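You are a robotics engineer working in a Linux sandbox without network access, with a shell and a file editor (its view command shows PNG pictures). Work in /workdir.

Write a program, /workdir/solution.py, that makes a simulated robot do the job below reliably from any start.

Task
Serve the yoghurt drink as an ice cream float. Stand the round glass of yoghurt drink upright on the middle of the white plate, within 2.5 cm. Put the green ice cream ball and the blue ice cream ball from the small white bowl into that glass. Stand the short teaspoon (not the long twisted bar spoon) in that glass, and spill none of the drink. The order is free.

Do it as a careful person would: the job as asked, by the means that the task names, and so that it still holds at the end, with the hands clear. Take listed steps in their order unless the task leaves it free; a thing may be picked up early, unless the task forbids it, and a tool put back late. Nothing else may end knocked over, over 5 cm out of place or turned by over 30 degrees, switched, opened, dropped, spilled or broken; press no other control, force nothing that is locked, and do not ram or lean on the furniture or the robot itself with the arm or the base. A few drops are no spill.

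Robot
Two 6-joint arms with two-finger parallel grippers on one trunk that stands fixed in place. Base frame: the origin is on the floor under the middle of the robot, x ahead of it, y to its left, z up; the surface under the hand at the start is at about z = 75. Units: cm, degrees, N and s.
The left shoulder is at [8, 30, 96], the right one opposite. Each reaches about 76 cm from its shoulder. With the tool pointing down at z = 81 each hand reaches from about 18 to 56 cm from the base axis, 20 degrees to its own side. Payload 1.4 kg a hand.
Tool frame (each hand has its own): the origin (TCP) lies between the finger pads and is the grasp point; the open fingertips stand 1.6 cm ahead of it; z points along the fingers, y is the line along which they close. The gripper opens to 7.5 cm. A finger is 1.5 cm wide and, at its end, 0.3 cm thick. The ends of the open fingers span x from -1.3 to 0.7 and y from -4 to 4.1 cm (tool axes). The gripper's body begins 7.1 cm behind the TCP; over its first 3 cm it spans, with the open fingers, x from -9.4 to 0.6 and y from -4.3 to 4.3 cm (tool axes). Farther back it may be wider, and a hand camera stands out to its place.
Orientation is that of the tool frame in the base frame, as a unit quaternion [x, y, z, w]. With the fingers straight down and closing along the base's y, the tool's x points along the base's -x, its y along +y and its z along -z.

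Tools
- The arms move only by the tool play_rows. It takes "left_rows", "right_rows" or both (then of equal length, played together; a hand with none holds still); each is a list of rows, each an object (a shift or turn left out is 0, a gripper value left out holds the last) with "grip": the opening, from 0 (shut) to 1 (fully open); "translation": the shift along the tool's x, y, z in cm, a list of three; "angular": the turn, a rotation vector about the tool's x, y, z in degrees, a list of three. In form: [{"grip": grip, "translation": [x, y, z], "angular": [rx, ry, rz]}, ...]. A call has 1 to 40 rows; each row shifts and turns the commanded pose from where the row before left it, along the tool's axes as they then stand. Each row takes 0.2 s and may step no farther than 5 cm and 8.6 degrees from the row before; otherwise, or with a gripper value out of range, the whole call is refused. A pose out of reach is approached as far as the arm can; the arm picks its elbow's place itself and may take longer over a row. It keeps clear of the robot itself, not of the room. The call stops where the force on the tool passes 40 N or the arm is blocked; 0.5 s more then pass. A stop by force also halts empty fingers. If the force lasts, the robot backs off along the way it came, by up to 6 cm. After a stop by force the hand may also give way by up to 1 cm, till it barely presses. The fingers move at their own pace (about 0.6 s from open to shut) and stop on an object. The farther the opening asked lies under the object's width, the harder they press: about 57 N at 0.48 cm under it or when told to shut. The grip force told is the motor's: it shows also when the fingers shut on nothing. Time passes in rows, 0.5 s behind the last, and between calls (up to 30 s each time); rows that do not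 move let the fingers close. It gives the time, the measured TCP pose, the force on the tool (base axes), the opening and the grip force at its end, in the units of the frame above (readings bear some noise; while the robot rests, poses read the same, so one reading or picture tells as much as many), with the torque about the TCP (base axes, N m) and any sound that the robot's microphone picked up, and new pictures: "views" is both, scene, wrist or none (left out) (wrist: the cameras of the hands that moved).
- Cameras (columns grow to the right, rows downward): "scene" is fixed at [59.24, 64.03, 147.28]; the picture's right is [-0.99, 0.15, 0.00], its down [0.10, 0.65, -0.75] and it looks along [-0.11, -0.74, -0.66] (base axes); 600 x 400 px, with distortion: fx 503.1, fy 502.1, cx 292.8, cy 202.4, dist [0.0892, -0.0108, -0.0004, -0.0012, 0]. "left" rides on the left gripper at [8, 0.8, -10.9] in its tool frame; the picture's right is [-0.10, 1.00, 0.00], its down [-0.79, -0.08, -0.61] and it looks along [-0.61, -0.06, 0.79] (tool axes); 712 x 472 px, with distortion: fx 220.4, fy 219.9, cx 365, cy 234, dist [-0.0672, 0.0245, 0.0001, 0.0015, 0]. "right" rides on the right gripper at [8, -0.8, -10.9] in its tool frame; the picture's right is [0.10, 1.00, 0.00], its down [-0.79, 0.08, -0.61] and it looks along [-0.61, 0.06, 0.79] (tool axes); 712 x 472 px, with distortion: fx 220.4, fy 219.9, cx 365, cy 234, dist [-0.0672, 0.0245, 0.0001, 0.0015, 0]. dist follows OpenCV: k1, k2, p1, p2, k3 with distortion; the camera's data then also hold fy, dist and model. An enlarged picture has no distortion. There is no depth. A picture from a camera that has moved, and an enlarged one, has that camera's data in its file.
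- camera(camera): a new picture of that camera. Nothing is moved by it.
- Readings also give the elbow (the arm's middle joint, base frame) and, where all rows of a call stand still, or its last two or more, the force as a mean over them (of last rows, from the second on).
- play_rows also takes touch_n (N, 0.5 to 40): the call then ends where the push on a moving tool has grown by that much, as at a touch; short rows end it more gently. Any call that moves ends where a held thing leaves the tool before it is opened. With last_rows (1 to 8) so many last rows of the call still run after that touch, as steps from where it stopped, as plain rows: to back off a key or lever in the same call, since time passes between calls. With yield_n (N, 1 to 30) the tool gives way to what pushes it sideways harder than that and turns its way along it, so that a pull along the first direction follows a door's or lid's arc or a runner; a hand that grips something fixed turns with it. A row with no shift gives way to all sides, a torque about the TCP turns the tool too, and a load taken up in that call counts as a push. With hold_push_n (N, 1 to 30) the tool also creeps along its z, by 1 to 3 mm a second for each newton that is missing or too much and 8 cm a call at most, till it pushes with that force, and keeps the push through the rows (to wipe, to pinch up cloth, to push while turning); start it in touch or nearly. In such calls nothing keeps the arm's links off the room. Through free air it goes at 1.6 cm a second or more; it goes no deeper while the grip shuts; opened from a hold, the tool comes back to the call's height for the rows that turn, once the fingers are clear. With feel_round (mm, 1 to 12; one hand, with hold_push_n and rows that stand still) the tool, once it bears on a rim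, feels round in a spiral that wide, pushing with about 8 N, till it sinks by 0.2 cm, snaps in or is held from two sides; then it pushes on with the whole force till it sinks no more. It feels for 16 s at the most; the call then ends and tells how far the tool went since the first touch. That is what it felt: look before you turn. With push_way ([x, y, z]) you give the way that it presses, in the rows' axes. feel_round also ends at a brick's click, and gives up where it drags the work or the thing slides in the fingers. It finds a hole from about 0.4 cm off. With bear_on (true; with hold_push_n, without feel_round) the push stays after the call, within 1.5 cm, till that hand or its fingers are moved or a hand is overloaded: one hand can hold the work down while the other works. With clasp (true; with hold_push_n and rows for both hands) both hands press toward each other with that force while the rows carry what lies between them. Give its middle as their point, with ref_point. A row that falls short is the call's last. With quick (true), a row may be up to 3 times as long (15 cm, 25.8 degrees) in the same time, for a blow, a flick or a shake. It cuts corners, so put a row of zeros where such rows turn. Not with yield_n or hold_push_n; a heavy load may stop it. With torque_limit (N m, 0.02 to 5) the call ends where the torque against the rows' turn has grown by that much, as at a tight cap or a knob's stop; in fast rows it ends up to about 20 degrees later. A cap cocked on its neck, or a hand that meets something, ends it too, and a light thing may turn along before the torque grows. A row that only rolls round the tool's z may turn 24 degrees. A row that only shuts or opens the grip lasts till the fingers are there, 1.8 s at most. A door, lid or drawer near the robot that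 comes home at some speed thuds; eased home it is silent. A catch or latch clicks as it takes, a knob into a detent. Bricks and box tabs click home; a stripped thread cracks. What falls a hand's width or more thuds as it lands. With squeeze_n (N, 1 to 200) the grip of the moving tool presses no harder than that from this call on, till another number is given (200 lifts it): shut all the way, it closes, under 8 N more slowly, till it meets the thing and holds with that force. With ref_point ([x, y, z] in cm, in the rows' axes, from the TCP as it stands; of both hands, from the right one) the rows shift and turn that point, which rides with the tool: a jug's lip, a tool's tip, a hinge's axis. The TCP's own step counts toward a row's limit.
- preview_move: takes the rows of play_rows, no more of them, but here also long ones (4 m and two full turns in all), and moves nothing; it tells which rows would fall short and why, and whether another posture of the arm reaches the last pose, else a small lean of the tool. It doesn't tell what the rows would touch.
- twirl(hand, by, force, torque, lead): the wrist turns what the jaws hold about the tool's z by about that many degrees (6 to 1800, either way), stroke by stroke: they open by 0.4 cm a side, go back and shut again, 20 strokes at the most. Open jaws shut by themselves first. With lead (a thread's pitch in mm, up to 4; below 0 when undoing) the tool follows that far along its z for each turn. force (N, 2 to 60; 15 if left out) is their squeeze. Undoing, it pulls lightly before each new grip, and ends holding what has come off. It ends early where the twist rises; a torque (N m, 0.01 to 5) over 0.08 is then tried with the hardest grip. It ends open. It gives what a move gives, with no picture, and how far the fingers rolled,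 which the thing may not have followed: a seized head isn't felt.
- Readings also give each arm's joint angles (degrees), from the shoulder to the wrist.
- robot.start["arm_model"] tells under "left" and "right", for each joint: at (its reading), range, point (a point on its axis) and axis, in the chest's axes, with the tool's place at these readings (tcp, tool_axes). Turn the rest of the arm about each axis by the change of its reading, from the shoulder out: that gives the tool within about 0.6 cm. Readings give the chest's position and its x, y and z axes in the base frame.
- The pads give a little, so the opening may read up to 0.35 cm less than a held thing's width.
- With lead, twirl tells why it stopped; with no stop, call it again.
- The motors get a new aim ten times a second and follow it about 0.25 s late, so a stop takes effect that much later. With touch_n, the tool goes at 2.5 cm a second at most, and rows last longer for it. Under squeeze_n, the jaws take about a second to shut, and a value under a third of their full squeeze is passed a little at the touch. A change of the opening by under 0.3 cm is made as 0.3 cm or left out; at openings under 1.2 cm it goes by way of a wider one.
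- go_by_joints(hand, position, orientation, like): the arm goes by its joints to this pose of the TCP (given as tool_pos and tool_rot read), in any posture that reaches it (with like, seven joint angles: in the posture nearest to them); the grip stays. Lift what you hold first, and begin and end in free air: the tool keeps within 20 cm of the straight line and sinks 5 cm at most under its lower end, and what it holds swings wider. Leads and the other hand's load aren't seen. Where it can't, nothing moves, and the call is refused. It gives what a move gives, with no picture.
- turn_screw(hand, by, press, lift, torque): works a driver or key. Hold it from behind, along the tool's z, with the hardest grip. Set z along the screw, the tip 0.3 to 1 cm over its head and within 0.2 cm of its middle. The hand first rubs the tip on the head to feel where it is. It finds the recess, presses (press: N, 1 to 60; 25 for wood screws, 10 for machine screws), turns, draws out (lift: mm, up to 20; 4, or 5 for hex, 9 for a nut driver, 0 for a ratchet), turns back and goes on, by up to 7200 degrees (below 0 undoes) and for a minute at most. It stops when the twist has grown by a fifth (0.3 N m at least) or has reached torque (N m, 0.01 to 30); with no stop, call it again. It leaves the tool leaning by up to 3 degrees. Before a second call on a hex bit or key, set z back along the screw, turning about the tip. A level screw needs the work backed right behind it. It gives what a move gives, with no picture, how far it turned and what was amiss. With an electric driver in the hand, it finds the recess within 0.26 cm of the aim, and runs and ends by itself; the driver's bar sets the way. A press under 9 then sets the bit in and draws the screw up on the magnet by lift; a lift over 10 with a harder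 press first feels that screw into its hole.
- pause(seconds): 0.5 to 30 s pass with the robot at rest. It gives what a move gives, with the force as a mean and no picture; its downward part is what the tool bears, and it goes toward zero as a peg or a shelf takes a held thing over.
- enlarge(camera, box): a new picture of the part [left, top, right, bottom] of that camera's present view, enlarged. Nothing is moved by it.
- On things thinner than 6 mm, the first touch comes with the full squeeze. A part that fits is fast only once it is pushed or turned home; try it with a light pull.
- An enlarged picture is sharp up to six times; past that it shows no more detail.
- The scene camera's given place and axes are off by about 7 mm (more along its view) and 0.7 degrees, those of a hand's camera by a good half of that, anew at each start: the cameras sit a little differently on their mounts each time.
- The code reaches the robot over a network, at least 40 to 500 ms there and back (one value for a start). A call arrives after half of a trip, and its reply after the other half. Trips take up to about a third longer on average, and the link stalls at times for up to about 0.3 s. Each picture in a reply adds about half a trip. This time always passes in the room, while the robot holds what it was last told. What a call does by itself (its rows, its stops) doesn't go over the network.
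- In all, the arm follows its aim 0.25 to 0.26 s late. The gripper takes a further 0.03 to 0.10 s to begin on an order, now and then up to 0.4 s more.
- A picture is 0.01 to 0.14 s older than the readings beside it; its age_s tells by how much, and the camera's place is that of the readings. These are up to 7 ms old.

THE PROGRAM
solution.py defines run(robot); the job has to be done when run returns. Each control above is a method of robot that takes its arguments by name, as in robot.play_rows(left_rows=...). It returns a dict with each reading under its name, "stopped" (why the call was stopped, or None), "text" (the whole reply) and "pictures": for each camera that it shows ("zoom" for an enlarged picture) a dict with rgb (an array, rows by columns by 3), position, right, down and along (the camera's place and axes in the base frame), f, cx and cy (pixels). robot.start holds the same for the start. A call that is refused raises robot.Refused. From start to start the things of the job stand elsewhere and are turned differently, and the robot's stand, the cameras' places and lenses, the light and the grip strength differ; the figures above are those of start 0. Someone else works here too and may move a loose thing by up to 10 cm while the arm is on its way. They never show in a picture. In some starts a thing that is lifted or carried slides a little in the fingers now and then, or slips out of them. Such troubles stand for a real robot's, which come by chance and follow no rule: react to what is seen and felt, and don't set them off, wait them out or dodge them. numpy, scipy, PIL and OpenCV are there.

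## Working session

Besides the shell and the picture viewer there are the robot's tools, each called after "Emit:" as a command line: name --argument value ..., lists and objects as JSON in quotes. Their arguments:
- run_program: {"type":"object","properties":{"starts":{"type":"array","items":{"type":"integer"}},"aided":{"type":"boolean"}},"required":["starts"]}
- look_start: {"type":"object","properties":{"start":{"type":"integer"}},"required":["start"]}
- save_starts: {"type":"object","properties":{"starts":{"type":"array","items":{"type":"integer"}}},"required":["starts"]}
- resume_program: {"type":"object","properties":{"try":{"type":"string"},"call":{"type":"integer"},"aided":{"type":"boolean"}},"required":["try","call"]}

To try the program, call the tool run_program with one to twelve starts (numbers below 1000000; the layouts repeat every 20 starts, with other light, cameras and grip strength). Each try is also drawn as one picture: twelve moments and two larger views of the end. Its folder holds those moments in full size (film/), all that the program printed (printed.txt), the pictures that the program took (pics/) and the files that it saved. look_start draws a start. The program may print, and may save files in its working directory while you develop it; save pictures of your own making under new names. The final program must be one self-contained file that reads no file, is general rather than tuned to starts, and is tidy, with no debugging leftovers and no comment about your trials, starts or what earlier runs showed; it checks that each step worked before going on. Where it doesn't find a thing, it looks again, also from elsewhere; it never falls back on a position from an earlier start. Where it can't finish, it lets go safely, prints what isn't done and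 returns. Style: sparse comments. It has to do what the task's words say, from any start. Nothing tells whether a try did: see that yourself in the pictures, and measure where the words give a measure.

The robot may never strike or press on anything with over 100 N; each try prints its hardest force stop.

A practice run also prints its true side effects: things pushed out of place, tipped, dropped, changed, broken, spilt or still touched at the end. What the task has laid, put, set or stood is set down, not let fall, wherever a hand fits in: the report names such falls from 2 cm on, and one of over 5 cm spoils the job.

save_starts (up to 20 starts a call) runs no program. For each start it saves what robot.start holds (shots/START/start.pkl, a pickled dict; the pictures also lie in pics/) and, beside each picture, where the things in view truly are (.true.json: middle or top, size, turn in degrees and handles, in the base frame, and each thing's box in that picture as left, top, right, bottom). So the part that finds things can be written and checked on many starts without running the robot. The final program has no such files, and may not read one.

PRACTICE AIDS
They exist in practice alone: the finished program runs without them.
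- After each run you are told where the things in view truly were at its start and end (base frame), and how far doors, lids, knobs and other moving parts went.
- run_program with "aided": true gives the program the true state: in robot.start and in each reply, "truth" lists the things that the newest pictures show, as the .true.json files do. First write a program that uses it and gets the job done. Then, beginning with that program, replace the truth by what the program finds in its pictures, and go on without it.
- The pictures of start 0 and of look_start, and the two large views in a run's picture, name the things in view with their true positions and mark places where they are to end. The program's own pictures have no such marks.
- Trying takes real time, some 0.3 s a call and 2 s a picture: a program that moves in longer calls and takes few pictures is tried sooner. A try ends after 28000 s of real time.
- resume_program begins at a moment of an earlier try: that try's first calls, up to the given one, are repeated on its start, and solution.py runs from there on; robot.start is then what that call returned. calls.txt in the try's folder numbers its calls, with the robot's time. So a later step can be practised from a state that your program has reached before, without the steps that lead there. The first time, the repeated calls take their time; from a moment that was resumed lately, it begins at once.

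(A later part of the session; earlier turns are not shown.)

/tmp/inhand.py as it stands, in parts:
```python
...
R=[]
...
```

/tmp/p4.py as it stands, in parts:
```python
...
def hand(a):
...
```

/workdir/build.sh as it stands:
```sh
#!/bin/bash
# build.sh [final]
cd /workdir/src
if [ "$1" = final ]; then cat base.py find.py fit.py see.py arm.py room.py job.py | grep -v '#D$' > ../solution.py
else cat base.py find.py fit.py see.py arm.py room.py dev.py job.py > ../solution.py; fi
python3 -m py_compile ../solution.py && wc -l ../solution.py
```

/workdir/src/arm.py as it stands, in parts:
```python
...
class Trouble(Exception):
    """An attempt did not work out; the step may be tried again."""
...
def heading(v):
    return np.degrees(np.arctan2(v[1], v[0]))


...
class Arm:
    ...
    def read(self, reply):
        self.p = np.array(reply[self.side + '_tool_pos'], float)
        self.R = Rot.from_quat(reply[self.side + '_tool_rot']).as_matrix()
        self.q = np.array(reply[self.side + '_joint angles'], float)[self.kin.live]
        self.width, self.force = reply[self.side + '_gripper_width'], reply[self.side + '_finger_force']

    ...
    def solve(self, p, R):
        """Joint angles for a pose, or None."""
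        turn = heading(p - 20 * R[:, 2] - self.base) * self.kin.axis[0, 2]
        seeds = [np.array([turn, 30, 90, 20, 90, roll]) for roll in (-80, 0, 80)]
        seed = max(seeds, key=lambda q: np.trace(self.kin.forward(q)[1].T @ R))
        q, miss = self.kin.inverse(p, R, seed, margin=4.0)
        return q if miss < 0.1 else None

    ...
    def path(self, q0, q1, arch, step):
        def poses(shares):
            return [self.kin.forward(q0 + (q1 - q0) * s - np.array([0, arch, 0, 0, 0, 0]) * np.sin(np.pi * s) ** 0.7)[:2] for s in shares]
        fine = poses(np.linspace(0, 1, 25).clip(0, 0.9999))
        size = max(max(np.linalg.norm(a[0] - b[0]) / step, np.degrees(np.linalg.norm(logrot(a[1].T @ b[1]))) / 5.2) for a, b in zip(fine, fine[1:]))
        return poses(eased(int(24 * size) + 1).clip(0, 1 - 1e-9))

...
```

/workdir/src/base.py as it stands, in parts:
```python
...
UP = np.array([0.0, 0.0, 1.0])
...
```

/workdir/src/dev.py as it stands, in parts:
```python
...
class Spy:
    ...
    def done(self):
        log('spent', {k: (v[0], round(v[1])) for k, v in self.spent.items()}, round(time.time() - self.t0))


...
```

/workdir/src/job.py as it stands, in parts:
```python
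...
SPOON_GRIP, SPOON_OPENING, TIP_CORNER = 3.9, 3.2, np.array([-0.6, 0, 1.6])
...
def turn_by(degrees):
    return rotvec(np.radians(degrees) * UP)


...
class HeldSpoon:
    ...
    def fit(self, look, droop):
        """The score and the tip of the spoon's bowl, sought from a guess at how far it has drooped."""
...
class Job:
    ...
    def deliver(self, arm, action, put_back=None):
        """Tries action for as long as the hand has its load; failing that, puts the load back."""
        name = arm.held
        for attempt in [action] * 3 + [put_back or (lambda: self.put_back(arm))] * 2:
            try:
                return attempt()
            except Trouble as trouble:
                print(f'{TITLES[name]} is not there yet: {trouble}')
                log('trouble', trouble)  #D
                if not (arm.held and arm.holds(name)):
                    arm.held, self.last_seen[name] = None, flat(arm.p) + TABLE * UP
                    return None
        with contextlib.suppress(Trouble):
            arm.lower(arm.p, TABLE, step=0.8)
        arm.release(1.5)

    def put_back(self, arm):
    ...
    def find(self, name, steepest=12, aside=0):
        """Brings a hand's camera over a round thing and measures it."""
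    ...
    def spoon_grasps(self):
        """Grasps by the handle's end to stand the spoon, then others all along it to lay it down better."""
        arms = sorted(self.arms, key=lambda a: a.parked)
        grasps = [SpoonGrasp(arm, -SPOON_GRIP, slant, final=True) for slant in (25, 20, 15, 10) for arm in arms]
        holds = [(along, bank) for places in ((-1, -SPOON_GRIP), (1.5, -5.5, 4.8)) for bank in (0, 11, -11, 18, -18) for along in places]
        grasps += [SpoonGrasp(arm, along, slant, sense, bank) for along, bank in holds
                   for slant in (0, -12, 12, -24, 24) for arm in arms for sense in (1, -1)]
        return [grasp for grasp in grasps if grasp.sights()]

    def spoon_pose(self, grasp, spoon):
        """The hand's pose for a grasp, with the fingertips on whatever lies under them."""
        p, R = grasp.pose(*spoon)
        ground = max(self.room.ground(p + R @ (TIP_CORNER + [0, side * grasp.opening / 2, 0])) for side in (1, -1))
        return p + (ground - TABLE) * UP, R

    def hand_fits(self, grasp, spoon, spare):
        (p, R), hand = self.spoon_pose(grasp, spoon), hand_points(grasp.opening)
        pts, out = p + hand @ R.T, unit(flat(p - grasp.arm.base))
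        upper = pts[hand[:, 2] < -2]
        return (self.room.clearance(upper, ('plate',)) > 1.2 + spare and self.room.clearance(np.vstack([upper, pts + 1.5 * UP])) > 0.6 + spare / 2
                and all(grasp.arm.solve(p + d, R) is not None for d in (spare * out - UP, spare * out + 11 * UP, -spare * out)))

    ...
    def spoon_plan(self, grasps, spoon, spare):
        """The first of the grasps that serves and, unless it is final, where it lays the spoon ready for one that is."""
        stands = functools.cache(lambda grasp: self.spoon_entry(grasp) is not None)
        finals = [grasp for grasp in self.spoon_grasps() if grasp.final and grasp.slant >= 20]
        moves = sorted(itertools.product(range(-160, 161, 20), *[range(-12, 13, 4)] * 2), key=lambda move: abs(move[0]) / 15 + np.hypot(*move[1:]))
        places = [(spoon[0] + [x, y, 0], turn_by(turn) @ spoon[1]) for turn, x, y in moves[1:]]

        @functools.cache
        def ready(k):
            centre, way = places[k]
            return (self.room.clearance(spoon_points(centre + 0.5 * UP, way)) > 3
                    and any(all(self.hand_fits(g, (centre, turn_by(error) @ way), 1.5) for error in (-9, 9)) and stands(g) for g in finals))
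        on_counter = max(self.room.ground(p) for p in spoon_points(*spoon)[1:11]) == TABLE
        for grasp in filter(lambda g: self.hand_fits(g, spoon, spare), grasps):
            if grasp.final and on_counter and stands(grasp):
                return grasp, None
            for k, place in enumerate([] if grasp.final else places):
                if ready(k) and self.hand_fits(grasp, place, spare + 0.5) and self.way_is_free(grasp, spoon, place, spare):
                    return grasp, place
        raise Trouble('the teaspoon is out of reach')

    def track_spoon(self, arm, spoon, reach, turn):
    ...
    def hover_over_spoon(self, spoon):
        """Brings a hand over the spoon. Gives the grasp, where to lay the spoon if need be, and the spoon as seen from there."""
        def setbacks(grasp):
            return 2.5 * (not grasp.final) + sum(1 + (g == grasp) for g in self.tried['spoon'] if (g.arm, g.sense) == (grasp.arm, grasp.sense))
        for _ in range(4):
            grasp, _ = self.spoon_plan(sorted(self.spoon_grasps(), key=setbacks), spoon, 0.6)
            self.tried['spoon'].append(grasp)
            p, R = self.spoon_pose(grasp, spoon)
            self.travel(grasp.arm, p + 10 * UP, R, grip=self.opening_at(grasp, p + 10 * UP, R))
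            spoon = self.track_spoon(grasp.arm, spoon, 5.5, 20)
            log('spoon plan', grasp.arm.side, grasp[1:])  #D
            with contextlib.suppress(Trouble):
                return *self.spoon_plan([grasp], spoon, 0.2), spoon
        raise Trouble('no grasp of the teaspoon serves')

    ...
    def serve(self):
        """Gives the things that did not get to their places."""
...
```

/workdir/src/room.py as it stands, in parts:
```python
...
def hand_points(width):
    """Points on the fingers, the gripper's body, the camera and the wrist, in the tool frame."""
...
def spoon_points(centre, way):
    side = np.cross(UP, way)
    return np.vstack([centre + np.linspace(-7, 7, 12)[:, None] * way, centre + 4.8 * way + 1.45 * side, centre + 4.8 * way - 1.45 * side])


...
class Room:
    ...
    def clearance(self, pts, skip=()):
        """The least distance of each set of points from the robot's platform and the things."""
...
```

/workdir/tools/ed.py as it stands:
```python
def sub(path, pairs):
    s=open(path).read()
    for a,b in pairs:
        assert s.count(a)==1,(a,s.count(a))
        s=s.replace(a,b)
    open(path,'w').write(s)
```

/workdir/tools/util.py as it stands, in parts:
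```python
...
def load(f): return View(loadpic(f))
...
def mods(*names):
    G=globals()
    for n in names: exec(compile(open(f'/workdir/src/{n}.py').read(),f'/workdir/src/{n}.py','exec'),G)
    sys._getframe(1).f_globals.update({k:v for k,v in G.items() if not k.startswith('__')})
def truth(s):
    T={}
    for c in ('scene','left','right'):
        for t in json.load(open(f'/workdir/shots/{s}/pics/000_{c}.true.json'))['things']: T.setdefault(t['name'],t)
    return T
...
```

```bash
cd /workdir; ls runs/043_start128/clutter*.pkl runs/043_start121/clutter*.pkl | head -30; cat > /tmp/q1.py <<'E'
import sys,time; sys.path.insert(0,'/workdir/tools')
from util import *
import functools
mods('base','find','fit','see','arm','room','job')
import util
util.log=lambda *a: None
class Stub: start=pickle.load(open('/workdir/shots/0/start.pkl','rb'))
job=Job(Stub())
def case(run,n,plate,spoon,yaw,bowl=None):
    job.room.clutter=pickle.load(open(f'/workdir/runs/{run}/clutter{n}.pkl','rb')) if n else None
    job.room.at={'plate':np.r_[plate,75.],'glass':np.r_[plate,75.6]}
    job.arms[0].parked=True; job.arms[1].parked=False
    sp=(np.r_[spoon,75.],turn_by(yaw)[:,0]); t=time.time()
    try:
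        g,pl=job.spoon_plan(job.spoon_grasps(),sp,0.6); print(run,n,g.arm.side,g[1:],pl and (pl[0],round(heading(pl[1]))),round(time.time()-t,1),'s')
    except Trouble as e: print(run,n,e,round(time.time()-t,1))
if __name__=='__main__':
    for n in (124,128,132): case('043_start128',n,(31,-16.6),(36.9,21.5),-78)
    for n in sorted(int(f.split('clutter')[1][:-4]) for f in glob.glob('/workdir/runs/043_start121/clutter*'))[1:3]: case('043_start121',n,(39.5,-8),(47.2,12.7),-72)
    case('043_start120',None,(34.6,2.9),(38.3,7.7),144)
E
python3 /tmp/q1.py
```

```text
runs/043_start121/clutter158.pkl
runs/043_start121/clutter167.pkl
runs/043_start121/clutter180.pkl
runs/043_start121/clutter193.pkl
runs/043_start121/clutter206.pkl
runs/043_start121/clutter218.pkl
runs/043_start121/clutter222.pkl
runs/043_start128/clutter115.pkl
runs/043_start128/clutter124.pkl
runs/043_start128/clutter128.pkl
runs/043_start128/clutter132.pkl
runs/043_start128/clutter136.pkl
runs/043_start128/clutter140.pkl
runs/043_start128/clutter144.pkl
043_start128 124 left (4.8, 24, -1, 11, False) (array([28.9, 21.5, 75. ]), -98) 0.7 s
043_start128 128 left (4.8, 24, -1, 0, False) (array([28.9, 21.5, 75. ]), -98) 0.7 s
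043_start128 132 left (4.8, 24, -1, 0, False) (array([28.9, 21.5, 75. ]), -98) 0.7 s
043_start121 167 left (1.5, 0, -1, 0, False) (array([39.2,  8.7, 75. ]), -12) 7.2 s
043_start121 180 left (-1, 12, -1, 11, False) (array([35.2, 24.7, 75. ]), -72) 6.7 s
043_start120 None the teaspoon is out of reach 5.4
```

```bash
cd /workdir; cat > /tmp/q2.py <<'E'
exec(open('/tmp/q1.py').read().split("if __name__")[0])
job.room.clutter=None
job.room.at={'plate':np.r_[34.6,2.9,75.],'glass':np.r_[34.3,3.1,75.6]}
sp=(np.r_[38.3,7.7,75.],turn_by(144)[:,0])
rows=[]
for g in job.spoon_grasps():
    (p,R),hand=job.spoon_pose(g,sp),hand_points(g.opening); pts=p+hand@R.T; up=pts[hand[:,2]<-2]
    a,b=job.room.clearance(up,('plate',)),job.room.clearance(np.vstack([up,pts+1.5*UP]))
    if a>1.0: rows.append((round(float(a),1),round(float(b),1),g.arm.side,g[1:],g.arm.solve(p,R) is not None, job.hand_fits(g,sp,0.6)))
for r in sorted(rows,reverse=True)[:40]: print(r)
print(len(rows))
E
python3 /tmp/q2.py
```

```text
(4.2, 1.3, 'right', (-5.5, 24, 1, 18, False), False, False)
(4.2, 1.3, 'left', (-5.5, 24, 1, 18, False), False, False)
(3.9, 1.5, 'right', (-5.5, 24, 1, 11, False), False, False)
(3.9, 1.5, 'left', (-5.5, 24, 1, 11, False), False, False)
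(3.4, 1.5, 'right', (-5.5, 24, 1, 0, False), False, False)
(3.4, 1.5, 'left', (-5.5, 24, 1, 0, False), False, False)
(3.0, 1.3, 'right', (-5.5, -24, -1, 18, False), False, False)
(3.0, 1.3, 'left', (-5.5, -24, -1, 18, False), False, False)
(3.0, 1.1, 'right', (-5.5, 24, 1, -11, False), True, False)
(3.0, 1.1, 'left', (-5.5, 24, 1, -11, False), False, False)
(3.0, 0.4, 'right', (-3.9, 24, 1, 18, False), False, np.False_)
(3.0, 0.4, 'left', (-3.9, 24, 1, 18, False), False, np.False_)
(2.8, 0.9, 'right', (-5.5, 24, 1, -18, False), True, True)
(2.8, 0.9, 'left', (-5.5, 24, 1, -18, False), False, False)
(2.5, 0.6, 'right', (-3.9, 24, 1, 11, False), False, np.False_)
(2.5, 0.6, 'left', (-3.9, 24, 1, 11, False), False, np.False_)
(2.4, 0.8, 'right', (4.8, 24, -1, 18, False), False, np.False_)
(2.4, 0.8, 'left', (4.8, 24, -1, 18, False), False, np.False_)
(2.3, 0.3, 'right', (-3.9, 12, 1, 18, False), False, np.False_)
(2.3, 0.3, 'left', (-3.9, 12, 1, 18, False), False, np.False_)
(2.2, 1.0, 'right', (-5.5, -24, -1, 11, False), False, False)
(2.2, 1.0, 'left', (-5.5, -24, -1, 11, False), False, False)
(2.0, 0.9, 'right', (-3.9, 25, 1, 0, True), False, np.False_)
(2.0, 0.9, 'left', (-3.9, 25, 1, 0, True), False, np.False_)
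(2.0, 0.7, 'right', (4.8, 24, -1, 11, False), False, np.False_)
(2.0, 0.7, 'left', (4.8, 24, -1, 11, False), False, np.False_)
(2.0, 0.4, 'right', (-3.9, -24, -1, 18, False), False, np.False_)
(2.0, 0.4, 'left', (-3.9, -24, -1, 18, False), False, np.False_)
(1.9, 1.4, 'right', (-5.5, -12, -1, 18, False), False, False)
(1.9, 1.4, 'left', (-5.5, -12, -1, 18, False), False, False)
(1.9, 0.9, 'right', (-3.9, 24, 1, 0, False), False, np.False_)
(1.9, 0.9, 'left', (-3.9, 24, 1, 0, False), False, np.False_)
(1.9, 0.6, 'right', (-3.9, 12, 1, 11, False), False, np.False_)
(1.9, 0.6, 'left', (-3.9, 12, 1, 11, False), True, np.False_)
(1.7, 0.9, 'right', (-3.9, 20, 1, 0, True), True, np.False_)
(1.7, 0.9, 'left', (-3.9, 20, 1, 0, True), False, np.False_)
(1.7, 0.7, 'right', (4.8, 12, -1, 18, False), False, np.False_)
(1.7, 0.7, 'left', (4.8, 12, -1, 18, False), False, np.False_)
(1.5, 1.1, 'right', (-3.9, 24, 1, -11, False), True, np.False_)
(1.5, 1.1, 'left', (-3.9, 24, 1, -11, False), False, np.False_)
78
```

```bash
cd /workdir; python3 - <<'E'
import sys; sys.path.insert(0,'tools')
from util import *
for s in (8,1):
    for n,t in truth(s).items(): print(s,n,t['centre'],t['size'],t['yaw'],t['foot_top_z'])
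for s in range(20):
    T=truth(s); print(s,T.get('teaspoon',{}).get('centre'),T.get('teaspoon',{}).get('yaw'),T.get('side plate',{}).get('centre'))
E
```

```text
8 round glass [70.2, -15.9, 79.6] [8.1, 8.0, 9.2] -90.0 [75.0, 84.2]
8 side plate [31.1, -16.3, 76.0] [17.0, 16.7, 2.0] 92.0 [75.0, 77.0]
8 green ice cream ball [33.0, -36.0, 76.7] [2.4, 2.4, 2.4] -90.0 [75.5, 77.9]
8 blue ice cream ball [35.0, -32.0, 76.7] [2.4, 2.4, 2.4] -90.0 [75.5, 77.9]
8 teaspoon [29.4, 15.6, 75.7] [14.0, 2.9, 1.4] -85.0 [75.0, 76.4]Traceback (most recent call last):
  File "<stdin>", line 4, in <module>
KeyError: 'centre'
```

```bash
cd /workdir; python3 - <<'E'
import sys; sys.path.insert(0,'tools')
from util import *
for s in (8,1):
    for n,t in truth(s).items():
        c=t.get('centre')
        if c and 10<c[0]<66 and -60<c[1]<70: print(s,n,c,t.get('size'),t.get('yaw'),t.get('foot_top_z'))
for s in range(20):
    T=truth(s); print(s,T.get('teaspoon',{}).get('centre'),T.get('teaspoon',{}).get('yaw'),T.get('side plate',{}).get('centre'))
E
```

```text
8 side plate [31.1, -16.3, 76.0] [17.0, 16.7, 2.0] 92.0 [75.0, 77.0]
8 green ice cream ball [33.0, -36.0, 76.7] [2.4, 2.4, 2.4] -90.0 [75.5, 77.9]
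8 blue ice cream ball [35.0, -32.0, 76.7] [2.4, 2.4, 2.4] -90.0 [75.5, 77.9]
8 teaspoon [29.4, 15.6, 75.7] [14.0, 2.9, 1.4] -85.0 [75.0, 76.4]
8 paper straw [42.3, 43.1, 85.8] [19.7, 0.6, 0.6] -84.0 [76.0, 95.7]
8 tall glass [44.0, 35.0, 82.5] [6.4, 6.2, 15.0] -90.0 [75.0, 90.0]
8 small bowl [34.0, -34.0, 77.3] [11.6, 11.6, 4.7] -90.0 [75.0, 79.7]
8 mug [42.0, 24.5, 79.7] [11.6, 7.8, 9.5] 110.0 [75.0, 84.5]
1 side plate [39.3, -7.4, 76.0] [17.0, 16.7, 2.0] 88.0 [75.0, 77.0]
1 green ice cream ball [33.0, -31.0, 76.7] [2.4, 2.4, 2.4] -90.0 [75.5, 77.9]
1 blue ice cream ball [35.0, -27.0, 76.7] [2.4, 2.4, 2.4] -90.0 [75.5, 77.9]
1 teaspoon [40.9, 9.7, 75.7] [14.0, 2.9, 1.4] -74.0 [75.0, 76.4]
1 mug [42.0, 29.5, 79.7] [11.6, 7.8, 9.5] 110.0 [75.0, 84.5]
1 paper straw [42.3, 48.1, 85.8] [19.7, 0.6, 0.6] -84.0 [76.0, 95.7]
1 tall glass [44.0, 40.0, 82.5] [6.4, 6.2, 15.0] -90.0 [75.0, 90.0]
1 small bowl [34.0, -29.0, 77.3] [11.6, 11.6, 4.7] -90.0 [75.0, 79.7]
0 [36.2, 20.2, 75.7] 24.0 [34.6, 2.8, 76.0]
1 [40.9, 9.7, 75.7] -74.0 [39.3, -7.4, 76.0]
2 [42.2, 17.7, 75.7] 167.0 [26.8, -4.8, 76.0]
3 [33.9, 23.6, 75.7] -167.0 [37.0, -3.1, 76.0]
4 [25.3, 13.3, 75.7] -161.0 [44.4, -6.0, 76.0]
5 [31.4, 21.7, 75.7] -84.0 [47.7, -2.7, 76.0]
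6 [36.7, 25.5, 75.7] 106.0 [25.7, 3.1, 76.0]
7 [43.7, 13.6, 75.7] -61.0 [41.7, -7.0, 76.0]
8 [29.4, 15.6, 75.7] -85.0 [31.1, -16.3, 76.0]
9 [24.7, 15.3, 75.7] -130.0 [46.5, 14.2, 76.0]
10 [44.6, 27.1, 75.7] 165.0 [25.4, 2.5, 76.0]
11 [21.8, -1.6, 75.7] -85.0 [34.0, -10.0, 76.0]
12 [33.2, 24.2, 75.7] -142.0 [26.4, 7.6, 76.0]
13 [38.5, 32.0, 75.7] 165.0 [33.0, 7.6, 76.0]
14 [24.2, 15.3, 75.7] -152.0 [27.4, -4.3, 76.0]
15 [29.4, 31.4, 75.7] 9.0 [37.6, 4.3, 76.0]
16 [27.1, 23.3, 75.7] 58.0 [41.2, 2.1, 76.0]
17 [31.3, 25.1, 75.7] -70.0 [31.0, 3.1, 76.0]
18 [44.1, 17.1, 75.7] -156.0 [34.0, -5.0, 76.0]
19 [46.3, 7.4, 75.7] -173.0 [25.7, -0.1, 76.0]
```

```bash
cd /workdir; cat > /tmp/q3.py <<'E'
import os; os.environ['OMP_NUM_THREADS']='1'; os.environ['OPENBLAS_NUM_THREADS']='1'
exec(open('/tmp/q1.py').read().split("def case")[0])
from multiprocessing import Pool
def world(s):
    T=truth(s); pl=np.array(T['side plate']['centre'][:2])
    job.room.at={'plate':np.r_[pl,75.],'glass':np.r_[pl,75.6]}
    if 'small bowl' in T: job.room.at['bowl']=np.r_[T['small bowl']['centre'][:2],75.]
    circles=[]
    if 'mug' in T:
        c=np.array(T['mug']['centre'][:2]); w=turn_by(T['mug']['yaw'])[:2,0]; circles+=[(c-1.9*w,3.9),(c+3*w,1),(c+4.7*w,1)]
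    if 'tall glass' in T: circles.append((np.array(T['tall glass']['centre'][:2]),3.2))
    if 'paper straw' in T: circles.append((np.array(T['paper straw']['centre'][:2]),3.5))
    return T,pl,circles
def one(k):
    rng=np.random.default_rng(k); s=k%20; T,pl,circles=world(s); job.room.clutter=None
    for _ in range(1000):
        a=rng.uniform(0,2*np.pi); d=np.array([np.cos(a),np.sin(a)])
        if MODE=='plate':
            c=np.r_[pl+rng.uniform(4,11)*d,75]; way=turn_by(rng.uniform(0,360))[:,0]
            pts=spoon_points(c,way)
            if np.hypot(*(pts[:,:2]-pl).T).min()>3.6 and pts[:,0].min()>16: break
        else:
            c=np.r_[T['teaspoon']['centre'][:2]+rng.uniform(5,10)*d,75]; way=turn_by(T['teaspoon']['yaw']+rng.uniform(-8,8))[:,0]
            pts=spoon_points(c,way)
            if np.hypot(*(pts[:,:2]-pl).T).min()>8.8 and all(np.hypot(*(pts[:,:2]-q).T).min()>r+0.8 for q,r in circles) and c[0]>17: break
    x,y=np.arange(-26,26,.25)+c[0],np.arange(-26,26,.25)+c[1]; dist=lambda q: np.hypot(x[:,None]-q[0],y-q[1])
    busy=np.zeros((len(x),len(y)),bool)
    for q,r in circles:
        for e in (0,1.5,3): busy|=dist(q+[e,0])<r+0.7
    for p in pts: busy&=dist(p)>2
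    job.room.clutter=(np.array([x[0],y[0]]),.25,distance_transform_edt(~busy)*.25) if busy.any() else None
    job.arms[0].parked=True; job.arms[1].parked=False; t=time.time()
    for spare in (0.6,0.2):
        try:
            g,place=job.spoon_plan(job.spoon_grasps(),(c,way),spare); return k,spare,g.arm.side,g[1:],c,heading(way),pl,time.time()-t
        except Trouble: pass
    return k,None,None,None,c,heading(way),pl,time.time()-t
MODE=sys.argv[1]
if __name__=='__main__':
    with Pool(2) as p: R=p.map(one,range(int(sys.argv[2])),1)
    from collections import Counter
    print(Counter((r[1],r[3] and ('final' if r[3][4] else r[3][0])) for r in R), 'time',np.percentile([r[-1] for r in R],[50,90,100]))
    for r in R:
        if r[1] is None: print(r[0],r[4][:2],round(r[5]),'plate',r[6],round(r[7]))
E
time python3 /tmp/q3.py move 160; time python3 /tmp/q3.py plate 40
```

```text
Counter({(0.6, -1): 85, (0.6, 'final'): 63, (0.6, -5.5): 3, (0.6, -3.9): 3, (None, None): 2, (0.6, 4.8): 2, (0.2, 1.5): 1, (0.6, 1.5): 1}) time [ 0.59  3.44 25.67]
47 [51.52 19.57] -64 plate [41.7 -7. ] 26
151 [19.07 -8.44] -85 plate [ 34. -10.] 1
Counter({(None, None): 12, (0.6, -1): 9, (0.6, -3.9): 6, (0.6, 1.5): 5, (0.6, -5.5): 3, (0.6, 4.8): 2, (0.2, -5.5): 2, (0.2, -3.9): 1}) time [1.26 5.43 8.05]
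6 [28.82  6.14] -54 plate [25.7  3.1] 1
9 [50.62  9.83] -143 plate [46.5 14.2] 1
10 [30.65  1.01] -62 plate [25.4  2.5] 1
11 [ 29.25 -14.56] -176 plate [ 34. -10.] 1
17 [33.88 -1.14] -159 plate [31.   3.1] 5
21 [46.43 -2.93] -7 plate [39.3 -7.4] 2
22 [23.2  -0.78] 32 plate [26.8 -4.8] 1
25 [57.19 -3.25] 44 plate [47.7 -2.7] 2
26 [23.46 -6.33] -163 plate [25.7  3.1] 1
31 [ 37.67 -12.56] -118 plate [ 34. -10.] 1
37 [28.55 -5.18] 25 plate [31.   3.1] 1
39 [28.96  4.46] -21 plate [25.7 -0.1] 7
real	2m15.105s
user	4m16.628s
sys	0m0.161s

real	0m50.502s
user	1m32.388s
sys	0m0.149s
```

```bash
cd /workdir; python3 - <<'E'
import sys; sys.path.insert(0,'tools')
from ed import sub
sub('src/job.py',[("""        holds = [(along, bank) for places in ((-1, -SPOON_GRIP), (1.5, -5.5, 4.8)) for bank in (0, 11, -11, 18, -18) for along in places]
""","""        holds = [(along, bank) for places in ((-1, -SPOON_GRIP), (1.5, -5.5, 4.8)) for bank in (0, 11, -11, 18, -18) for along in places]
        holds += itertools.product((-1, -SPOON_GRIP, 1.5, -6, 4.8), (27, -27))
""")])
E
time python3 /tmp/q3.py move 160; time python3 /tmp/q3.py plate 40
```

```text
Counter({(0.6, -1): 86, (0.6, 'final'): 63, (0.6, -5.5): 3, (0.6, -3.9): 3, (0.6, 4.8): 2, (None, None): 1, (0.6, 1.5): 1, (0.2, -1): 1}) time [ 0.77  3.79 30.09]
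47 [51.52 19.57] -64 plate [41.7 -7. ] 30
Counter({(None, None): 12, (0.6, -1): 9, (0.6, -3.9): 6, (0.6, 1.5): 5, (0.6, -5.5): 3, (0.6, 4.8): 2, (0.2, -5.5): 2, (0.2, -3.9): 1}) time [1.73 6.79 8.47]
6 [28.82  6.14] -54 plate [25.7  3.1] 2
9 [50.62  9.83] -143 plate [46.5 14.2] 6
10 [30.65  1.01] -62 plate [25.4  2.5] 2
11 [ 29.25 -14.56] -176 plate [ 34. -10.] 2
17 [33.88 -1.14] -159 plate [31.   3.1] 5
21 [46.43 -2.93] -7 plate [39.3 -7.4] 2
22 [23.2  -0.78] 32 plate [26.8 -4.8] 2
25 [57.19 -3.25] 44 plate [47.7 -2.7] 3
26 [23.46 -6.33] -163 plate [25.7  3.1] 2
31 [ 37.67 -12.56] -118 plate [ 34. -10.] 7
37 [28.55 -5.18] 25 plate [31.   3.1] 2
39 [28.96  4.46] -21 plate [25.7 -0.1] 8
real	2m32.962s
user	4m49.637s
sys	0m0.242s

real	1m3.588s
user	1m56.354s
sys	0m0.168s
```

```bash
cd /workdir; python3 - <<'E'
import sys; sys.path.insert(0,'tools')
from ed import sub
sub('src/job.py',[("""        holds += itertools.product((-1, -SPOON_GRIP, 1.5, -6, 4.8), (27, -27))
""","")])
E
cat > /tmp/q2.py <<'E'
exec(open('/tmp/q1.py').read().split("if __name__")[0])
job.room.clutter=None
for c,h,pl in (((28.82,6.14),-54,(25.7,3.1)),((50.62,9.83),-143,(46.5,14.2)),((29.25,-14.56),-176,(34,-10)),((33.88,-1.14),-159,(31,3.1)),((46.43,-2.93),-7,(39.3,-7.4)),((37.67,-12.56),-118,(34,-10))):
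    job.room.at={'plate':np.r_[pl,75.],'glass':np.r_[pl,75.6]}
    sp=(np.r_[c,75.],turn_by(h)[:,0])
    rows=[]
    for g in job.spoon_grasps():
        (p,R),hand=job.spoon_pose(g,sp),hand_points(g.opening); pts=p+hand@R.T; up=pts[hand[:,2]<-2]
        a,b=job.room.clearance(up,('plate',)),job.room.clearance(np.vstack([up,pts+1.5*UP]))
        if a>0: rows.append((round(float(min(a-1.2,2*(b-0.6))),1),round(float(a),1),round(float(b),1),g.arm.side[0],g[1:5],g.arm.solve(p,R) is not None, bool(job.hand_fits(g,sp,0.2))))
    print(c,h,pl); rows.sort(reverse=True)
    print('  best any',rows[:2]); print('  best reachable',[r for r in rows if r[5]][:3])
E
python3 /tmp/q2.py
```

```text
(28.82, 6.14) -54 (25.7, 3.1)
  best any [(-0.7, 0.9, 0.2, 'r', (-3.9, 24, 1, -18), False, False), (-0.7, 0.9, 0.2, 'l', (-3.9, 24, 1, -18), False, False)]
  best reachable [(-0.8, 0.7, 0.2, 'l', (-3.9, -24, -1, -18), True, False), (-0.8, 0.5, 0.4, 'l', (-5.5, -12, -1, -18), True, False), (-1.0, 0.2, 0.2, 'l', (-5.5, -24, -1, -18), True, False)]
(50.62, 9.83) -143 (46.5, 14.2)
  best any [(2.1, 3.9, 1.7, 'r', (-5.5, 24, 1, -11), False, False), (2.1, 3.9, 1.7, 'l', (-5.5, 24, 1, -11), False, False)]
  best reachable [(0.0, 2.2, 0.6, 'l', (4.8, 24, -1, -18), True, False), (-0.1, 1.1, 1.0, 'r', (4.8, -24, 1, -18), True, False), (-0.1, 1.1, 1.0, 'l', (4.8, -24, 1, -18), True, False)]
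(29.25, -14.56) -176 (34, -10)
  best any [(0.3, 1.8, 0.8, 'r', (1.5, 0, -1, -11), False, False), (0.3, 1.8, 0.8, 'l', (1.5, 0, -1, -11), False, False)]
  best reachable [(0.3, 1.5, 1.1, 'l', (1.5, 0, -1, 0), True, True), (0.1, 1.3, 1.1, 'l', (1.5, 0, -1, 11), True, False), (0.1, 1.2, 0.9, 'l', (1.5, 0, -1, 18), True, False)]
(33.88, -1.14) -159 (31, 3.1)
  best any [(1.7, 3.6, 1.5, 'r', (-5.5, 24, 1, 0), False, False), (1.7, 3.6, 1.5, 'l', (-5.5, 24, 1, 0), True, False)]
  best reachable [(1.7, 3.6, 1.5, 'l', (-5.5, 24, 1, 0), True, False), (1.1, 3.3, 1.1, 'l', (-5.5, 24, 1, 11), True, True), (0.7, 2.2, 1.0, 'l', (-3.9, 25, 1, 0), True, False)]
(46.43, -2.93) -7 (39.3, -7.4)
  best any [(4.3, 5.5, 3.2, 'r', (4.8, -24, 1, -18), False, False), (4.3, 5.5, 3.2, 'l', (4.8, -24, 1, -18), False, False)]
  best reachable [(0.2, 1.4, 1.1, 'r', (-1, 12, -1, 11), True, False), (0.1, 1.2, 0.9, 'r', (-1, 12, -1, 18), True, False), (0.0, 1.5, 0.6, 'l', (-1, 0, -1, -11), True, False)]
(37.67, -12.56) -118 (34, -10)
  best any [(0.2, 2.5, 0.7, 'r', (-5.5, 24, 1, -18), False, False), (0.2, 2.5, 0.7, 'l', (-5.5, 24, 1, -18), False, False)]
  best reachable [(0.0, 2.2, 0.6, 'l', (-5.5, 24, 1, -11), True, False), (-0.1, 1.8, 0.6, 'l', (-5.5, 24, 1, 0), True, False), (-0.2, 1.6, 0.5, 'l', (-5.5, 24, 1, 11), True, False)]
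```

```bash
cd /workdir; cp src/job.py /tmp/job_keep.py; python3 - <<'E'
import sys; sys.path.insert(0,'tools')
from ed import sub
sub('src/job.py',[("""                    and any(all(self.hand_fits(g, (centre, turn_by(error) @ way), 1.5) for error in (-9, 9)) and stands(g) for g in finals))""",
"""                    and (spare < 0.5 or any(all(self.hand_fits(g, (centre, turn_by(error) @ way), 1.5) for error in (-9, 9)) and stands(g) for g in finals)))""")])
E
python3 /tmp/q3.py plate 40; python3 /tmp/q3.py move 60; cp /tmp/job_keep.py src/job.py
```

```text
Counter({(None, None): 11, (0.6, -1): 9, (0.6, -3.9): 6, (0.6, 1.5): 5, (0.6, -5.5): 3, (0.6, 4.8): 2, (0.2, -5.5): 2, (0.2, -3.9): 1, (0.2, 4.8): 1}) time [1.23 5.12 7.71]
6 [28.82  6.14] -54 plate [25.7  3.1] 1
9 [50.62  9.83] -143 plate [46.5 14.2] 1
10 [30.65  1.01] -62 plate [25.4  2.5] 1
11 [ 29.25 -14.56] -176 plate [ 34. -10.] 1
17 [33.88 -1.14] -159 plate [31.   3.1] 4
21 [46.43 -2.93] -7 plate [39.3 -7.4] 2
22 [23.2  -0.78] 32 plate [26.8 -4.8] 1
25 [57.19 -3.25] 44 plate [47.7 -2.7] 2
26 [23.46 -6.33] -163 plate [25.7  3.1] 1
31 [ 37.67 -12.56] -118 plate [ 34. -10.] 1
37 [28.55 -5.18] 25 plate [31.   3.1] 1
Counter({(0.6, -1): 35, (0.6, 'final'): 20, (0.6, -5.5): 2, (0.2, 1.5): 1, (0.2, -1): 1, (0.6, 4.8): 1}) time [ 0.67  3.13 13.32]
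```

```bash
cd /workdir; python3 - <<'E'
import sys; sys.path.insert(0,'tools')
from ed import sub
sub('src/job.py',[("""                    return grasp, place
        raise Trouble('the teaspoon is out of reach')
""","""                    return grasp, place
        return None
"""),
("""            grasp, _ = self.spoon_plan(sorted(self.spoon_grasps(), key=setbacks), spoon, 0.6)
            self.tried['spoon'].append(grasp)
""","""            grasps = sorted(self.spoon_grasps(), key=setbacks)
            plan = self.spoon_plan(grasps, spoon, 0.6) or self.spoon_plan(grasps, spoon, 0.25)
            if not plan:
                break
            grasp = plan[0]
            self.tried['spoon'].append(grasp)
"""),
("""            with contextlib.suppress(Trouble):
                return *self.spoon_plan([grasp], spoon, 0.2), spoon
        raise Trouble('no grasp of the teaspoon serves')
""","""            plan = self.spoon_plan([grasp], spoon, 0.1)
            if plan:
                return (*plan, spoon)
        raise Trouble('the teaspoon is out of reach')
""")])
E
./build.sh
```

```text
1765 ../solution.py
```

Emit:
run_program --starts '[120,121,128]' --aided true

```text
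start 120: the program ran to its end; ended at 328 s after 208 calls; force stops 0; side effects: none; picture: runs/044_start120/film.png
truly, at the start (base frame, cm): round glass middle [70.2, -5.9, 79.6], turned -90.0 degrees; side plate middle [34.6, 2.8, 76.0], turned 99.0 degrees; green ice cream ball middle [33.0, -26.0, 76.7], turned -90.0 degrees; blue ice cream ball middle [35.0, -22.0, 76.7], turned -90.0 degrees; teaspoon middle [36.2, 20.2, 75.7], turned 24.0 degrees; glass top [70.2, -5.9, 75.4], turned -90.0 degrees; mug middle [42.0, 34.5, 79.7], turned 110.0 degrees; small bowl middle [34.0, -24.0, 77.3], turned -90.0 degrees; tall glass middle [44.0, 45.0, 82.5], turned -90.0 degrees; paper straw middle [42.3, 53.1, 85.8], turned -84.0 degrees; paper straw middle [43.5, 53.5, 85.8], turned -50.0 degrees; paper straw middle [44.3, 54.1, 85.8], turned -37.0 degrees; paper straw middle [44.7, 54.8, 85.8], turned -26.0 degrees; paper straw middle [39.5, 58.0, 85.8], turned 145.0 degrees; paper straw middle [45.0, 55.7, 85.8], turned -14.0 degrees; paper straw middle [40.2, 58.6, 85.8], turned 134.0 degrees
truly, at the end (base frame, cm): round glass middle [34.5, 3.1, 80.2], turned -61.0 degrees; side plate middle [34.6, 2.8, 76.0], turned 99.0 degrees; green ice cream ball middle [35.0, 0.7, 78.6], turned -106.0 degrees; blue ice cream ball middle [36.7, 2.4, 78.6], turned 178.0 degrees; teaspoon middle [35.2, 2.7, 82.0], turned 140.0 degrees; bar spoon middle [38.0, -50.0, 75.4], turned -90.0 degrees; mug middle [42.0, 34.5, 79.7], turned 110.0 degrees; small bowl middle [33.9, -23.8, 77.3], turned -88.0 degrees; window handle middle [9.6, -79.9, 128.7], turned to 0.0 degrees (shut 0.0, open 90.0)
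truly, parts that move: syrup pump slides from 0 (shut) to 13 (open) mm: -0 at the start, -0 to -0 on the way, -0 at the end; cold key of the frother slides from 0 (shut) to 2 (open) mm: -0 at the start, -0 to -0 on the way, -0 at the end; window handle turns from 0 (shut) to 90 (open) degrees: 0 at the start, 0 to 0 on the way, 0 at the end
[208 328s] spent {'play_rows': (166, 1231), 'camera': (41, 72), 'enlarge': (1, 5)} 1369

start 121: the program ran to its end; ended at 451 s after 230 calls; force stops 0; side effects: none; picture: runs/044_start121/film.png
truly, at the start (base frame, cm): round glass middle [70.2, -10.9, 79.6], turned -90.0 degrees; side plate middle [39.3, -7.4, 76.0], turned 88.0 degrees; green ice cream ball middle [33.0, -31.0, 76.7], turned -90.0 degrees; blue ice cream ball middle [35.0, -27.0, 76.7], turned -90.0 degrees; teaspoon middle [40.9, 9.7, 75.7], turned -74.0 degrees; glass top [70.2, -10.9, 75.4], turned -90.0 degrees; mug middle [42.0, 29.5, 79.7], turned 110.0 degrees; paper straw middle [42.3, 48.1, 85.8], turned -84.0 degrees; tall glass middle [44.0, 40.0, 82.5], turned -90.0 degrees; paper straw middle [43.5, 48.5, 85.8], turned -50.0 degrees; small bowl middle [34.0, -29.0, 77.3], turned -90.0 degrees; paper straw middle [44.3, 49.1, 85.8], turned -37.0 degrees; paper straw middle [44.7, 49.8, 85.8], turned -26.0 degrees; paper straw middle [39.5, 53.0, 85.8], turned 145.0 degrees; paper straw middle [45.0, 50.7, 85.8], turned -14.0 degrees; paper straw middle [40.2, 53.6, 85.8], turned 134.0 degrees
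truly, at the end (base frame, cm): round glass middle [39.3, -7.3, 80.2], turned -74.0 degrees; side plate middle [39.3, -7.4, 76.0], turned 88.0 degrees; green ice cream ball middle [41.0, -5.4, 78.6], turned 77.0 degrees; blue ice cream ball middle [38.6, -4.9, 78.6], turned -126.0 degrees; teaspoon middle [40.1, -6.9, 82.0], turned -146.0 degrees; paper straw middle [39.5, 53.0, 85.8], turned 145.0 degrees; paper straw middle [40.2, 53.6, 85.8], turned 134.0 degrees; paper straw middle [42.3, 48.1, 85.8], turned -84.0 degrees; paper straw middle [43.5, 48.5, 85.8], turned -50.0 degrees; paper straw middle [44.2, 53.2, 85.8], turned 48.0 degrees; paper straw middle [44.3, 49.1, 85.8], turned -37.0 degrees; paper straw middle [44.7, 49.8, 85.8], turned -26.0 degrees; paper straw middle [45.0, 50.7, 85.8], turned -14.0 degrees; pint glass middle [42.0, 51.1, 82.5], turned -90.0 degrees; tall glass middle [44.0, 40.0, 82.5], turned -90.0 degrees; bar spoon middle [38.0, -55.0, 75.4], turned -90.0 degrees
truly, parts that move: kitchen scale tare button slides from 0 (shut) to 2 (open) mm: -0 at the start, -0 to -0 on the way, -0 at the end; syrup pump slides from 0 (shut) to 13 (open) mm: -0 at the start, -0 to -0 on the way, -0 at the end
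trying again: the teaspoon is not where it was
[230 451s] spent {'play_rows': (183, 1665), 'camera': (45, 136), 'pause': (1, 8), 'enlarge': (1, 6)} 1889

start 128: the program ran to its end; ended at 356 s after 187 calls; force stops 0; side effects: none; picture: runs/044_start128/film.png
truly, at the start (base frame, cm): round glass middle [70.2, -15.9, 79.6], turned -90.0 degrees; side plate middle [31.1, -16.3, 76.0], turned 92.0 degrees; green ice cream ball middle [33.0, -36.0, 76.7], turned -90.0 degrees; blue ice cream ball middle [35.0, -32.0, 76.7], turned -90.0 degrees; teaspoon middle [29.4, 15.6, 75.7], turned -85.0 degrees; glass top [70.2, -15.9, 75.4], turned -90.0 degrees; paper straw middle [42.2, 43.1, 85.8], turned -84.0 degrees; paper straw middle [43.5, 43.5, 85.8], turned -50.0 degrees; paper straw middle [44.2, 44.1, 85.8], turned -37.0 degrees; paper straw middle [39.5, 48.0, 85.8], turned 145.0 degrees; tall glass middle [44.0, 35.0, 82.5], turned -90.0 degrees; paper straw middle [44.7, 44.9, 85.8], turned -26.0 degrees; paper straw middle [40.2, 48.6, 85.8], turned 134.0 degrees; small bowl middle [34.0, -34.0, 77.3], turned -90.0 degrees; mug middle [42.0, 24.5, 79.7], turned 110.0 degrees; paper straw middle [45.0, 45.7, 85.8], turned -14.0 degrees
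truly, at the end (base frame, cm): round glass middle [30.9, -16.4, 80.2], turned -45.0 degrees; side plate middle [31.1, -16.3, 76.0], turned 92.0 degrees; blue ice cream ball middle [33.3, -17.1, 78.6], turned 77.0 degrees; teaspoon middle [31.3, -17.2, 82.0], turned 114.0 degrees; glass top [30.9, -16.4, 76.0], turned -45.0 degrees; paper straw middle [39.5, 48.0, 85.8], turned 145.0 degrees; paper straw middle [40.2, 48.6, 85.8], turned 134.0 degrees; paper straw middle [42.2, 43.1, 85.8], turned -84.0 degrees; paper straw middle [44.2, 48.2, 85.8], turned 48.0 degrees; paper straw middle [43.5, 43.5, 85.8], turned -50.0 degrees; paper straw middle [44.2, 44.1, 85.8], turned -37.0 degrees; paper straw middle [44.7, 44.9, 85.8], turned -26.0 degrees; paper straw middle [45.0, 45.7, 85.8], turned -14.0 degrees; pint glass middle [41.9, 46.1, 82.5], turned -90.0 degrees; small bowl middle [33.8, -34.2, 77.3], turned -93.0 degrees; bar spoon middle [38.0, -60.0, 75.4], turned -90.0 degrees
trying again: the green ball was missed
[187 356s] spent {'play_rows': (145, 1271), 'camera': (41, 112), 'enlarge': (1, 7)} 1448
```

```bash
cd /workdir; for s in 120 121 128; do echo == $s; grep -v '^    \.' runs/044_start$s/moves.txt | grep -E 'spoon|place|trouble|handle' | cut -c1-170 | sed 's/  */ /g' | tail -32; done
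```

```text
== 120
[125 184s] guess spoon False 0.76 [36.4 20.6] d=[0.2 0.4]
[128 196s] fit spoon [36.24 20.57 75. ] 24 score 0.74 d=[0.04 0.37 0. ] 0 tcp [33.42 21.72 91.8 ]
[132 206s] fit spoon [36.24 20.44 75. ] 24 score 0.82 d=[0.04 0.24 0. ] 0 tcp [34.52 19.75 86.29]
[132 206s] spoon plan left (-1, -12, -1, 0, False)
[132 206s] place (array([32.24, 24.44, 75. ]), array([0.44, 0.9 , 0. ]))
[134 209s] fit spoon [36.32 20.39 75. ] 25 score 0.81 d=[0.12 0.19 0. ] 1 tcp [34.59 19.72 80.48]
[142 219s] spoon touch [-0.05 -0.03 0.13]
[160 246s] fit spoon [32.74 24.07 75. ] 54 score 0.64 d=[-0.06 0.07 0.4 ] -7 tcp [28.85 25.14 91.61]
[164 258s] fit spoon [33.24 24.57 75. ] 59 score 0.8 d=[0.44 0.57 0.4 ] -2 tcp [30.41 20.72 86.74]
[164 258s] spoon plan left (-3.9, 25, 1, 0, True)
[164 258s] place None
[166 261s] fit spoon [33.07 24.27 75. ] 59 score 0.75 d=[0.27 0.27 0.4 ] -2 tcp [31.07 21.03 80.3 ]
[173 269s] spoon touch [0.08 0.08 0.24]
[178 284s] TRUE spoon [29.2, 6.7, 94.6] yaw 148.0 tilt 76 [87.5, 101.7]
[183 291s] TRUE spoon [32.9, 5.1, 93.7] yaw 149.0 tilt 76 [86.6, 100.7]
[193 304s] TRUE spoon [36.1, 2.4, 89.4] yaw 150.0 tilt 76 [82.4, 96.5]
[199 313s] spoon in [0.05 0.01 0.34]
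[200 313s] TRUE spoon [35.4, 2.9, 83.3] yaw 150.0 tilt 77 [76.2, 90.4]
[205 319s] afloat [0.84, 0.61] ['blue', 'glass', 'green', 'spoon']
[206 319s] handle 0.41
== 121
[127 225s] guess spoon False 0.62 [42.2 8.8] d=[ 1.3 -0.9]
[130 238s] fit spoon [40.7 10.88 75. ] -72 score 0.83 d=[-0.2 1.18 0. ] 2 tcp [38.24 9.81 91.99]
[134 249s] fit spoon [40.7 10.51 75. ] -72 score 0.83 d=[-0.2 0.81 0. ] 2 tcp [40.34 12.48 86.95]
[134 249s] spoon plan left (-1, 0, -1, 0, False)
[134 249s] place (array([40.7 , 10.51, 75. ]), array([0.88, 0.47, 0. ]))
[136 253s] fit spoon [27.9 -2.29 75. ] -80 score 0.0 d=[-20.3 -9.09 0.3 ] -1 tcp [40.4 12.07 80.16]
[136 253s] fit spoon [27.9 3.71 75. ] -80 score 0.0 d=[-20.3 -3.09 0.3 ] -1 tcp [40.4 12.07 80.16]
[136 253s] fit spoon [27.9 9.71 75. ] -80 score 0.0 d=[-20.3 2.91 0.3 ] -1 tcp [40.4 12.07 80.16]
[136 253s] fit spoon [27.9 -2.29 75. ] -80 score 0.0 d=[-20.3 -9.09 0.3 ] -1 tcp [40.4 12.07 80.16]
[136 253s] fit spoon [27.9 3.71 75. ] -80 score 0.0 d=[-20.3 -3.09 0.3 ] -1 tcp [40.4 12.07 80.16]
[136 253s] fit spoon [27.9 9.71 75. ] -80 score 0.0 d=[-20.3 2.91 0.3 ] -1 tcp [40.4 12.07 80.16]
[136 253s] trouble the teaspoon is not where it was
[139 261s] fit spoon [47.95 8.01 75. ] -72 score 0.62 d=[-0.25 1.21 0.3 ] 7 tcp [37.52 12.14 91.33]
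[143 276s] fit spoon [48.07 7.26 75. ] -75 score 0.8 d=[-0.13 0.46 0.3 ] 4 tcp [47.44 9.79 85.86]
[143 276s] spoon plan left (-1, 0, -1, 0, False)
[143 276s] place (array([36.07, 7.26, 75. ]), array([ 0.97, -0.25, 0. ]))
[145 284s] fit spoon [48.02 7.21 75. ] -76 score 0.83 d=[-0.18 0.41 0.3 ] 4 tcp [47.94 8.53 81.64]
[153 296s] spoon touch [ 0.03 -0.03 0.16]
[176 336s] fit spoon [36.2 7.76 75. ] -18 score 0.6 d=[-0.1 0.66 0.4 ] -4 tcp [33.34 9.52 91.07]
[183 361s] fit spoon [37.07 6.63 75. ] -16 score 0.65 d=[ 0.77 -0.47 0.4 ] -2 tcp [32.13 9.09 86.75]
[183 361s] spoon plan right (-3.9, 25, 1, 0, True)
[183 361s] place None
[185 365s] fit spoon [36.65 6.96 75. ] -15 score 0.69 d=[ 0.35 -0.14 0.4 ] -1 tcp [33.13 8.41 80.53]
[192 376s] spoon touch [ 0.05 -0.11 0.43]
[199 395s] TRUE spoon [33.1, -11.2, 94.5] yaw -138.0 tilt 75 [87.5, 101.5]
[204 404s] TRUE spoon [37.5, -8.6, 93.0] yaw -141.0 tilt 75 [86.0, 100.0]
[214 420s] TRUE spoon [40.7, -6.3, 88.8] yaw -141.0 tilt 76 [81.9, 95.8]
[221 433s] spoon in [0.13 0.06 0.16]
[222 433s] TRUE spoon [40.3, -6.5, 82.7] yaw -142.0 tilt 75 [75.7, 89.7]
[227 442s] afloat [0.89, 0.66] ['blue', 'glass', 'green', 'spoon']
[228 442s] handle 1.0
== 128
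[74 124s] trouble the green ball was missed
[135 237s] guess spoon False 0.8 [30.8 13. ] d=[ 1.4 -2.6]
[138 250s] fit spoon [29.12 15.85 75. ] -84 score 0.77 d=[-0.28 0.25 0. ] 1 tcp [27.11 15.91 91.62]
[142 263s] fit spoon [29.37 16.1 75. ] -84 score 0.84 d=[-0.03 0.5 0. ] 1 tcp [28.7 20. 86.63]
[142 263s] spoon plan left (-3.9, 25, 1, 0, True)
[142 263s] place None
[144 267s] fit spoon [29.44 16.18 75. ] -84 score 0.84 d=[0.04 0.58 0. ] 1 tcp [29.11 20. 80.36]
[152 278s] spoon touch [-0.01 -0.02 -0.14]
[157 296s] TRUE spoon [27.1, -10.3, 93.2] yaw 116.0 tilt 74 [86.3, 100.2]
[160 302s] TRUE spoon [30.1, -15.1, 93.1] yaw 114.0 tilt 75 [86.1, 100.0]
[169 316s] TRUE spoon [31.9, -18.2, 88.3] yaw 113.0 tilt 75 [81.3, 95.2]
[175 327s] spoon in [ 0.05 -0.04 0.38]
[176 327s] TRUE spoon [31.6, -17.6, 82.7] yaw 113.0 tilt 75 [75.8, 89.6]
[184 347s] afloat [0.96, 0.52] ['blue', 'glass', 'green', 'spoon']
[185 347s] handle 0.26
```

Emit:
save_starts --starts '[120,121,128]'

```text
shots/120: start.pkl, pics/000_scene.true.json, pics/000_right.true.json, pics/000_left.true.json
shots/121: start.pkl, pics/000_scene.true.json, pics/000_right.true.json, pics/000_left.true.json
shots/128: start.pkl, pics/000_scene.true.json, pics/000_right.true.json, pics/000_left.true.json
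```

```bash
cd /workdir; cat > src/e11.py <<'E'


def run(robot):
    now = robot.start
    robot = Spy(robot)
    robot.start = START
    job = Job(robot)
    for arm in job.arms:
        arm.read(now)
        arm.aim, arm.aim_R = arm.p, arm.R
    job.arms[0].parked = True
    job.room.at = {'plate': np.r_[PLATE, 75.], 'glass': np.r_[PLATE, 75.6], 'bowl': np.r_[BOWL, 75.]}
    job.done, job.brought = {'glass', 'green', 'blue'}, {'glass', 'green', 'blue'}
    job.last_seen['spoon'] = np.r_[SEEN, 75.]
    job.survey = job.arms[1].rise
    print(job.serve())
    robot.done()
E
cat > tools/resume.sh <<'E'
#!/bin/bash
# resume.sh start plate bowl seen : dev build with the saved start embedded
cd /workdir/src
{ cat base.py find.py fit.py see.py arm.py room.py dev.py job.py
python3 - <<P
import pickle,zlib,base64
s=pickle.load(open('/workdir/shots/$1/start.pkl','rb'))
s={k:v for k,v in s.items() if k!='truth'}
print('import zlib, base64')
print('START = pickle.loads(zlib.decompress(base64.b64decode(%r)))'%base64.b64encode(zlib.compress(pickle.dumps(s))))
print('PLATE, BOWL, SEEN = ($2), ($3), ($4)')
P
cat e11.py; } > ../solution.py
ls -la ../solution.py
E
chmod +x tools/resume.sh; sed -n 118,122p runs/043_start128/calls.txt; sed -n 184,187p runs/043_start120/calls.txt
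```

```text
118 224.1 s play_rows
119 224.4 s camera
120 227.6 s play_rows
121 233.7 s play_rows
122 233.9 s camera
184 296.3 s play_rows
185 297.9 s pause
186 299.7 s play_rows
187 299.7 s camera
```

```bash
cd /workdir; tools/resume.sh 128 "31,-16.6" "34,-34" "29.6,15.8"
```

```text
-rw-r--r-- 1 agent agent 2516381 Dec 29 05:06 ../solution.py
```

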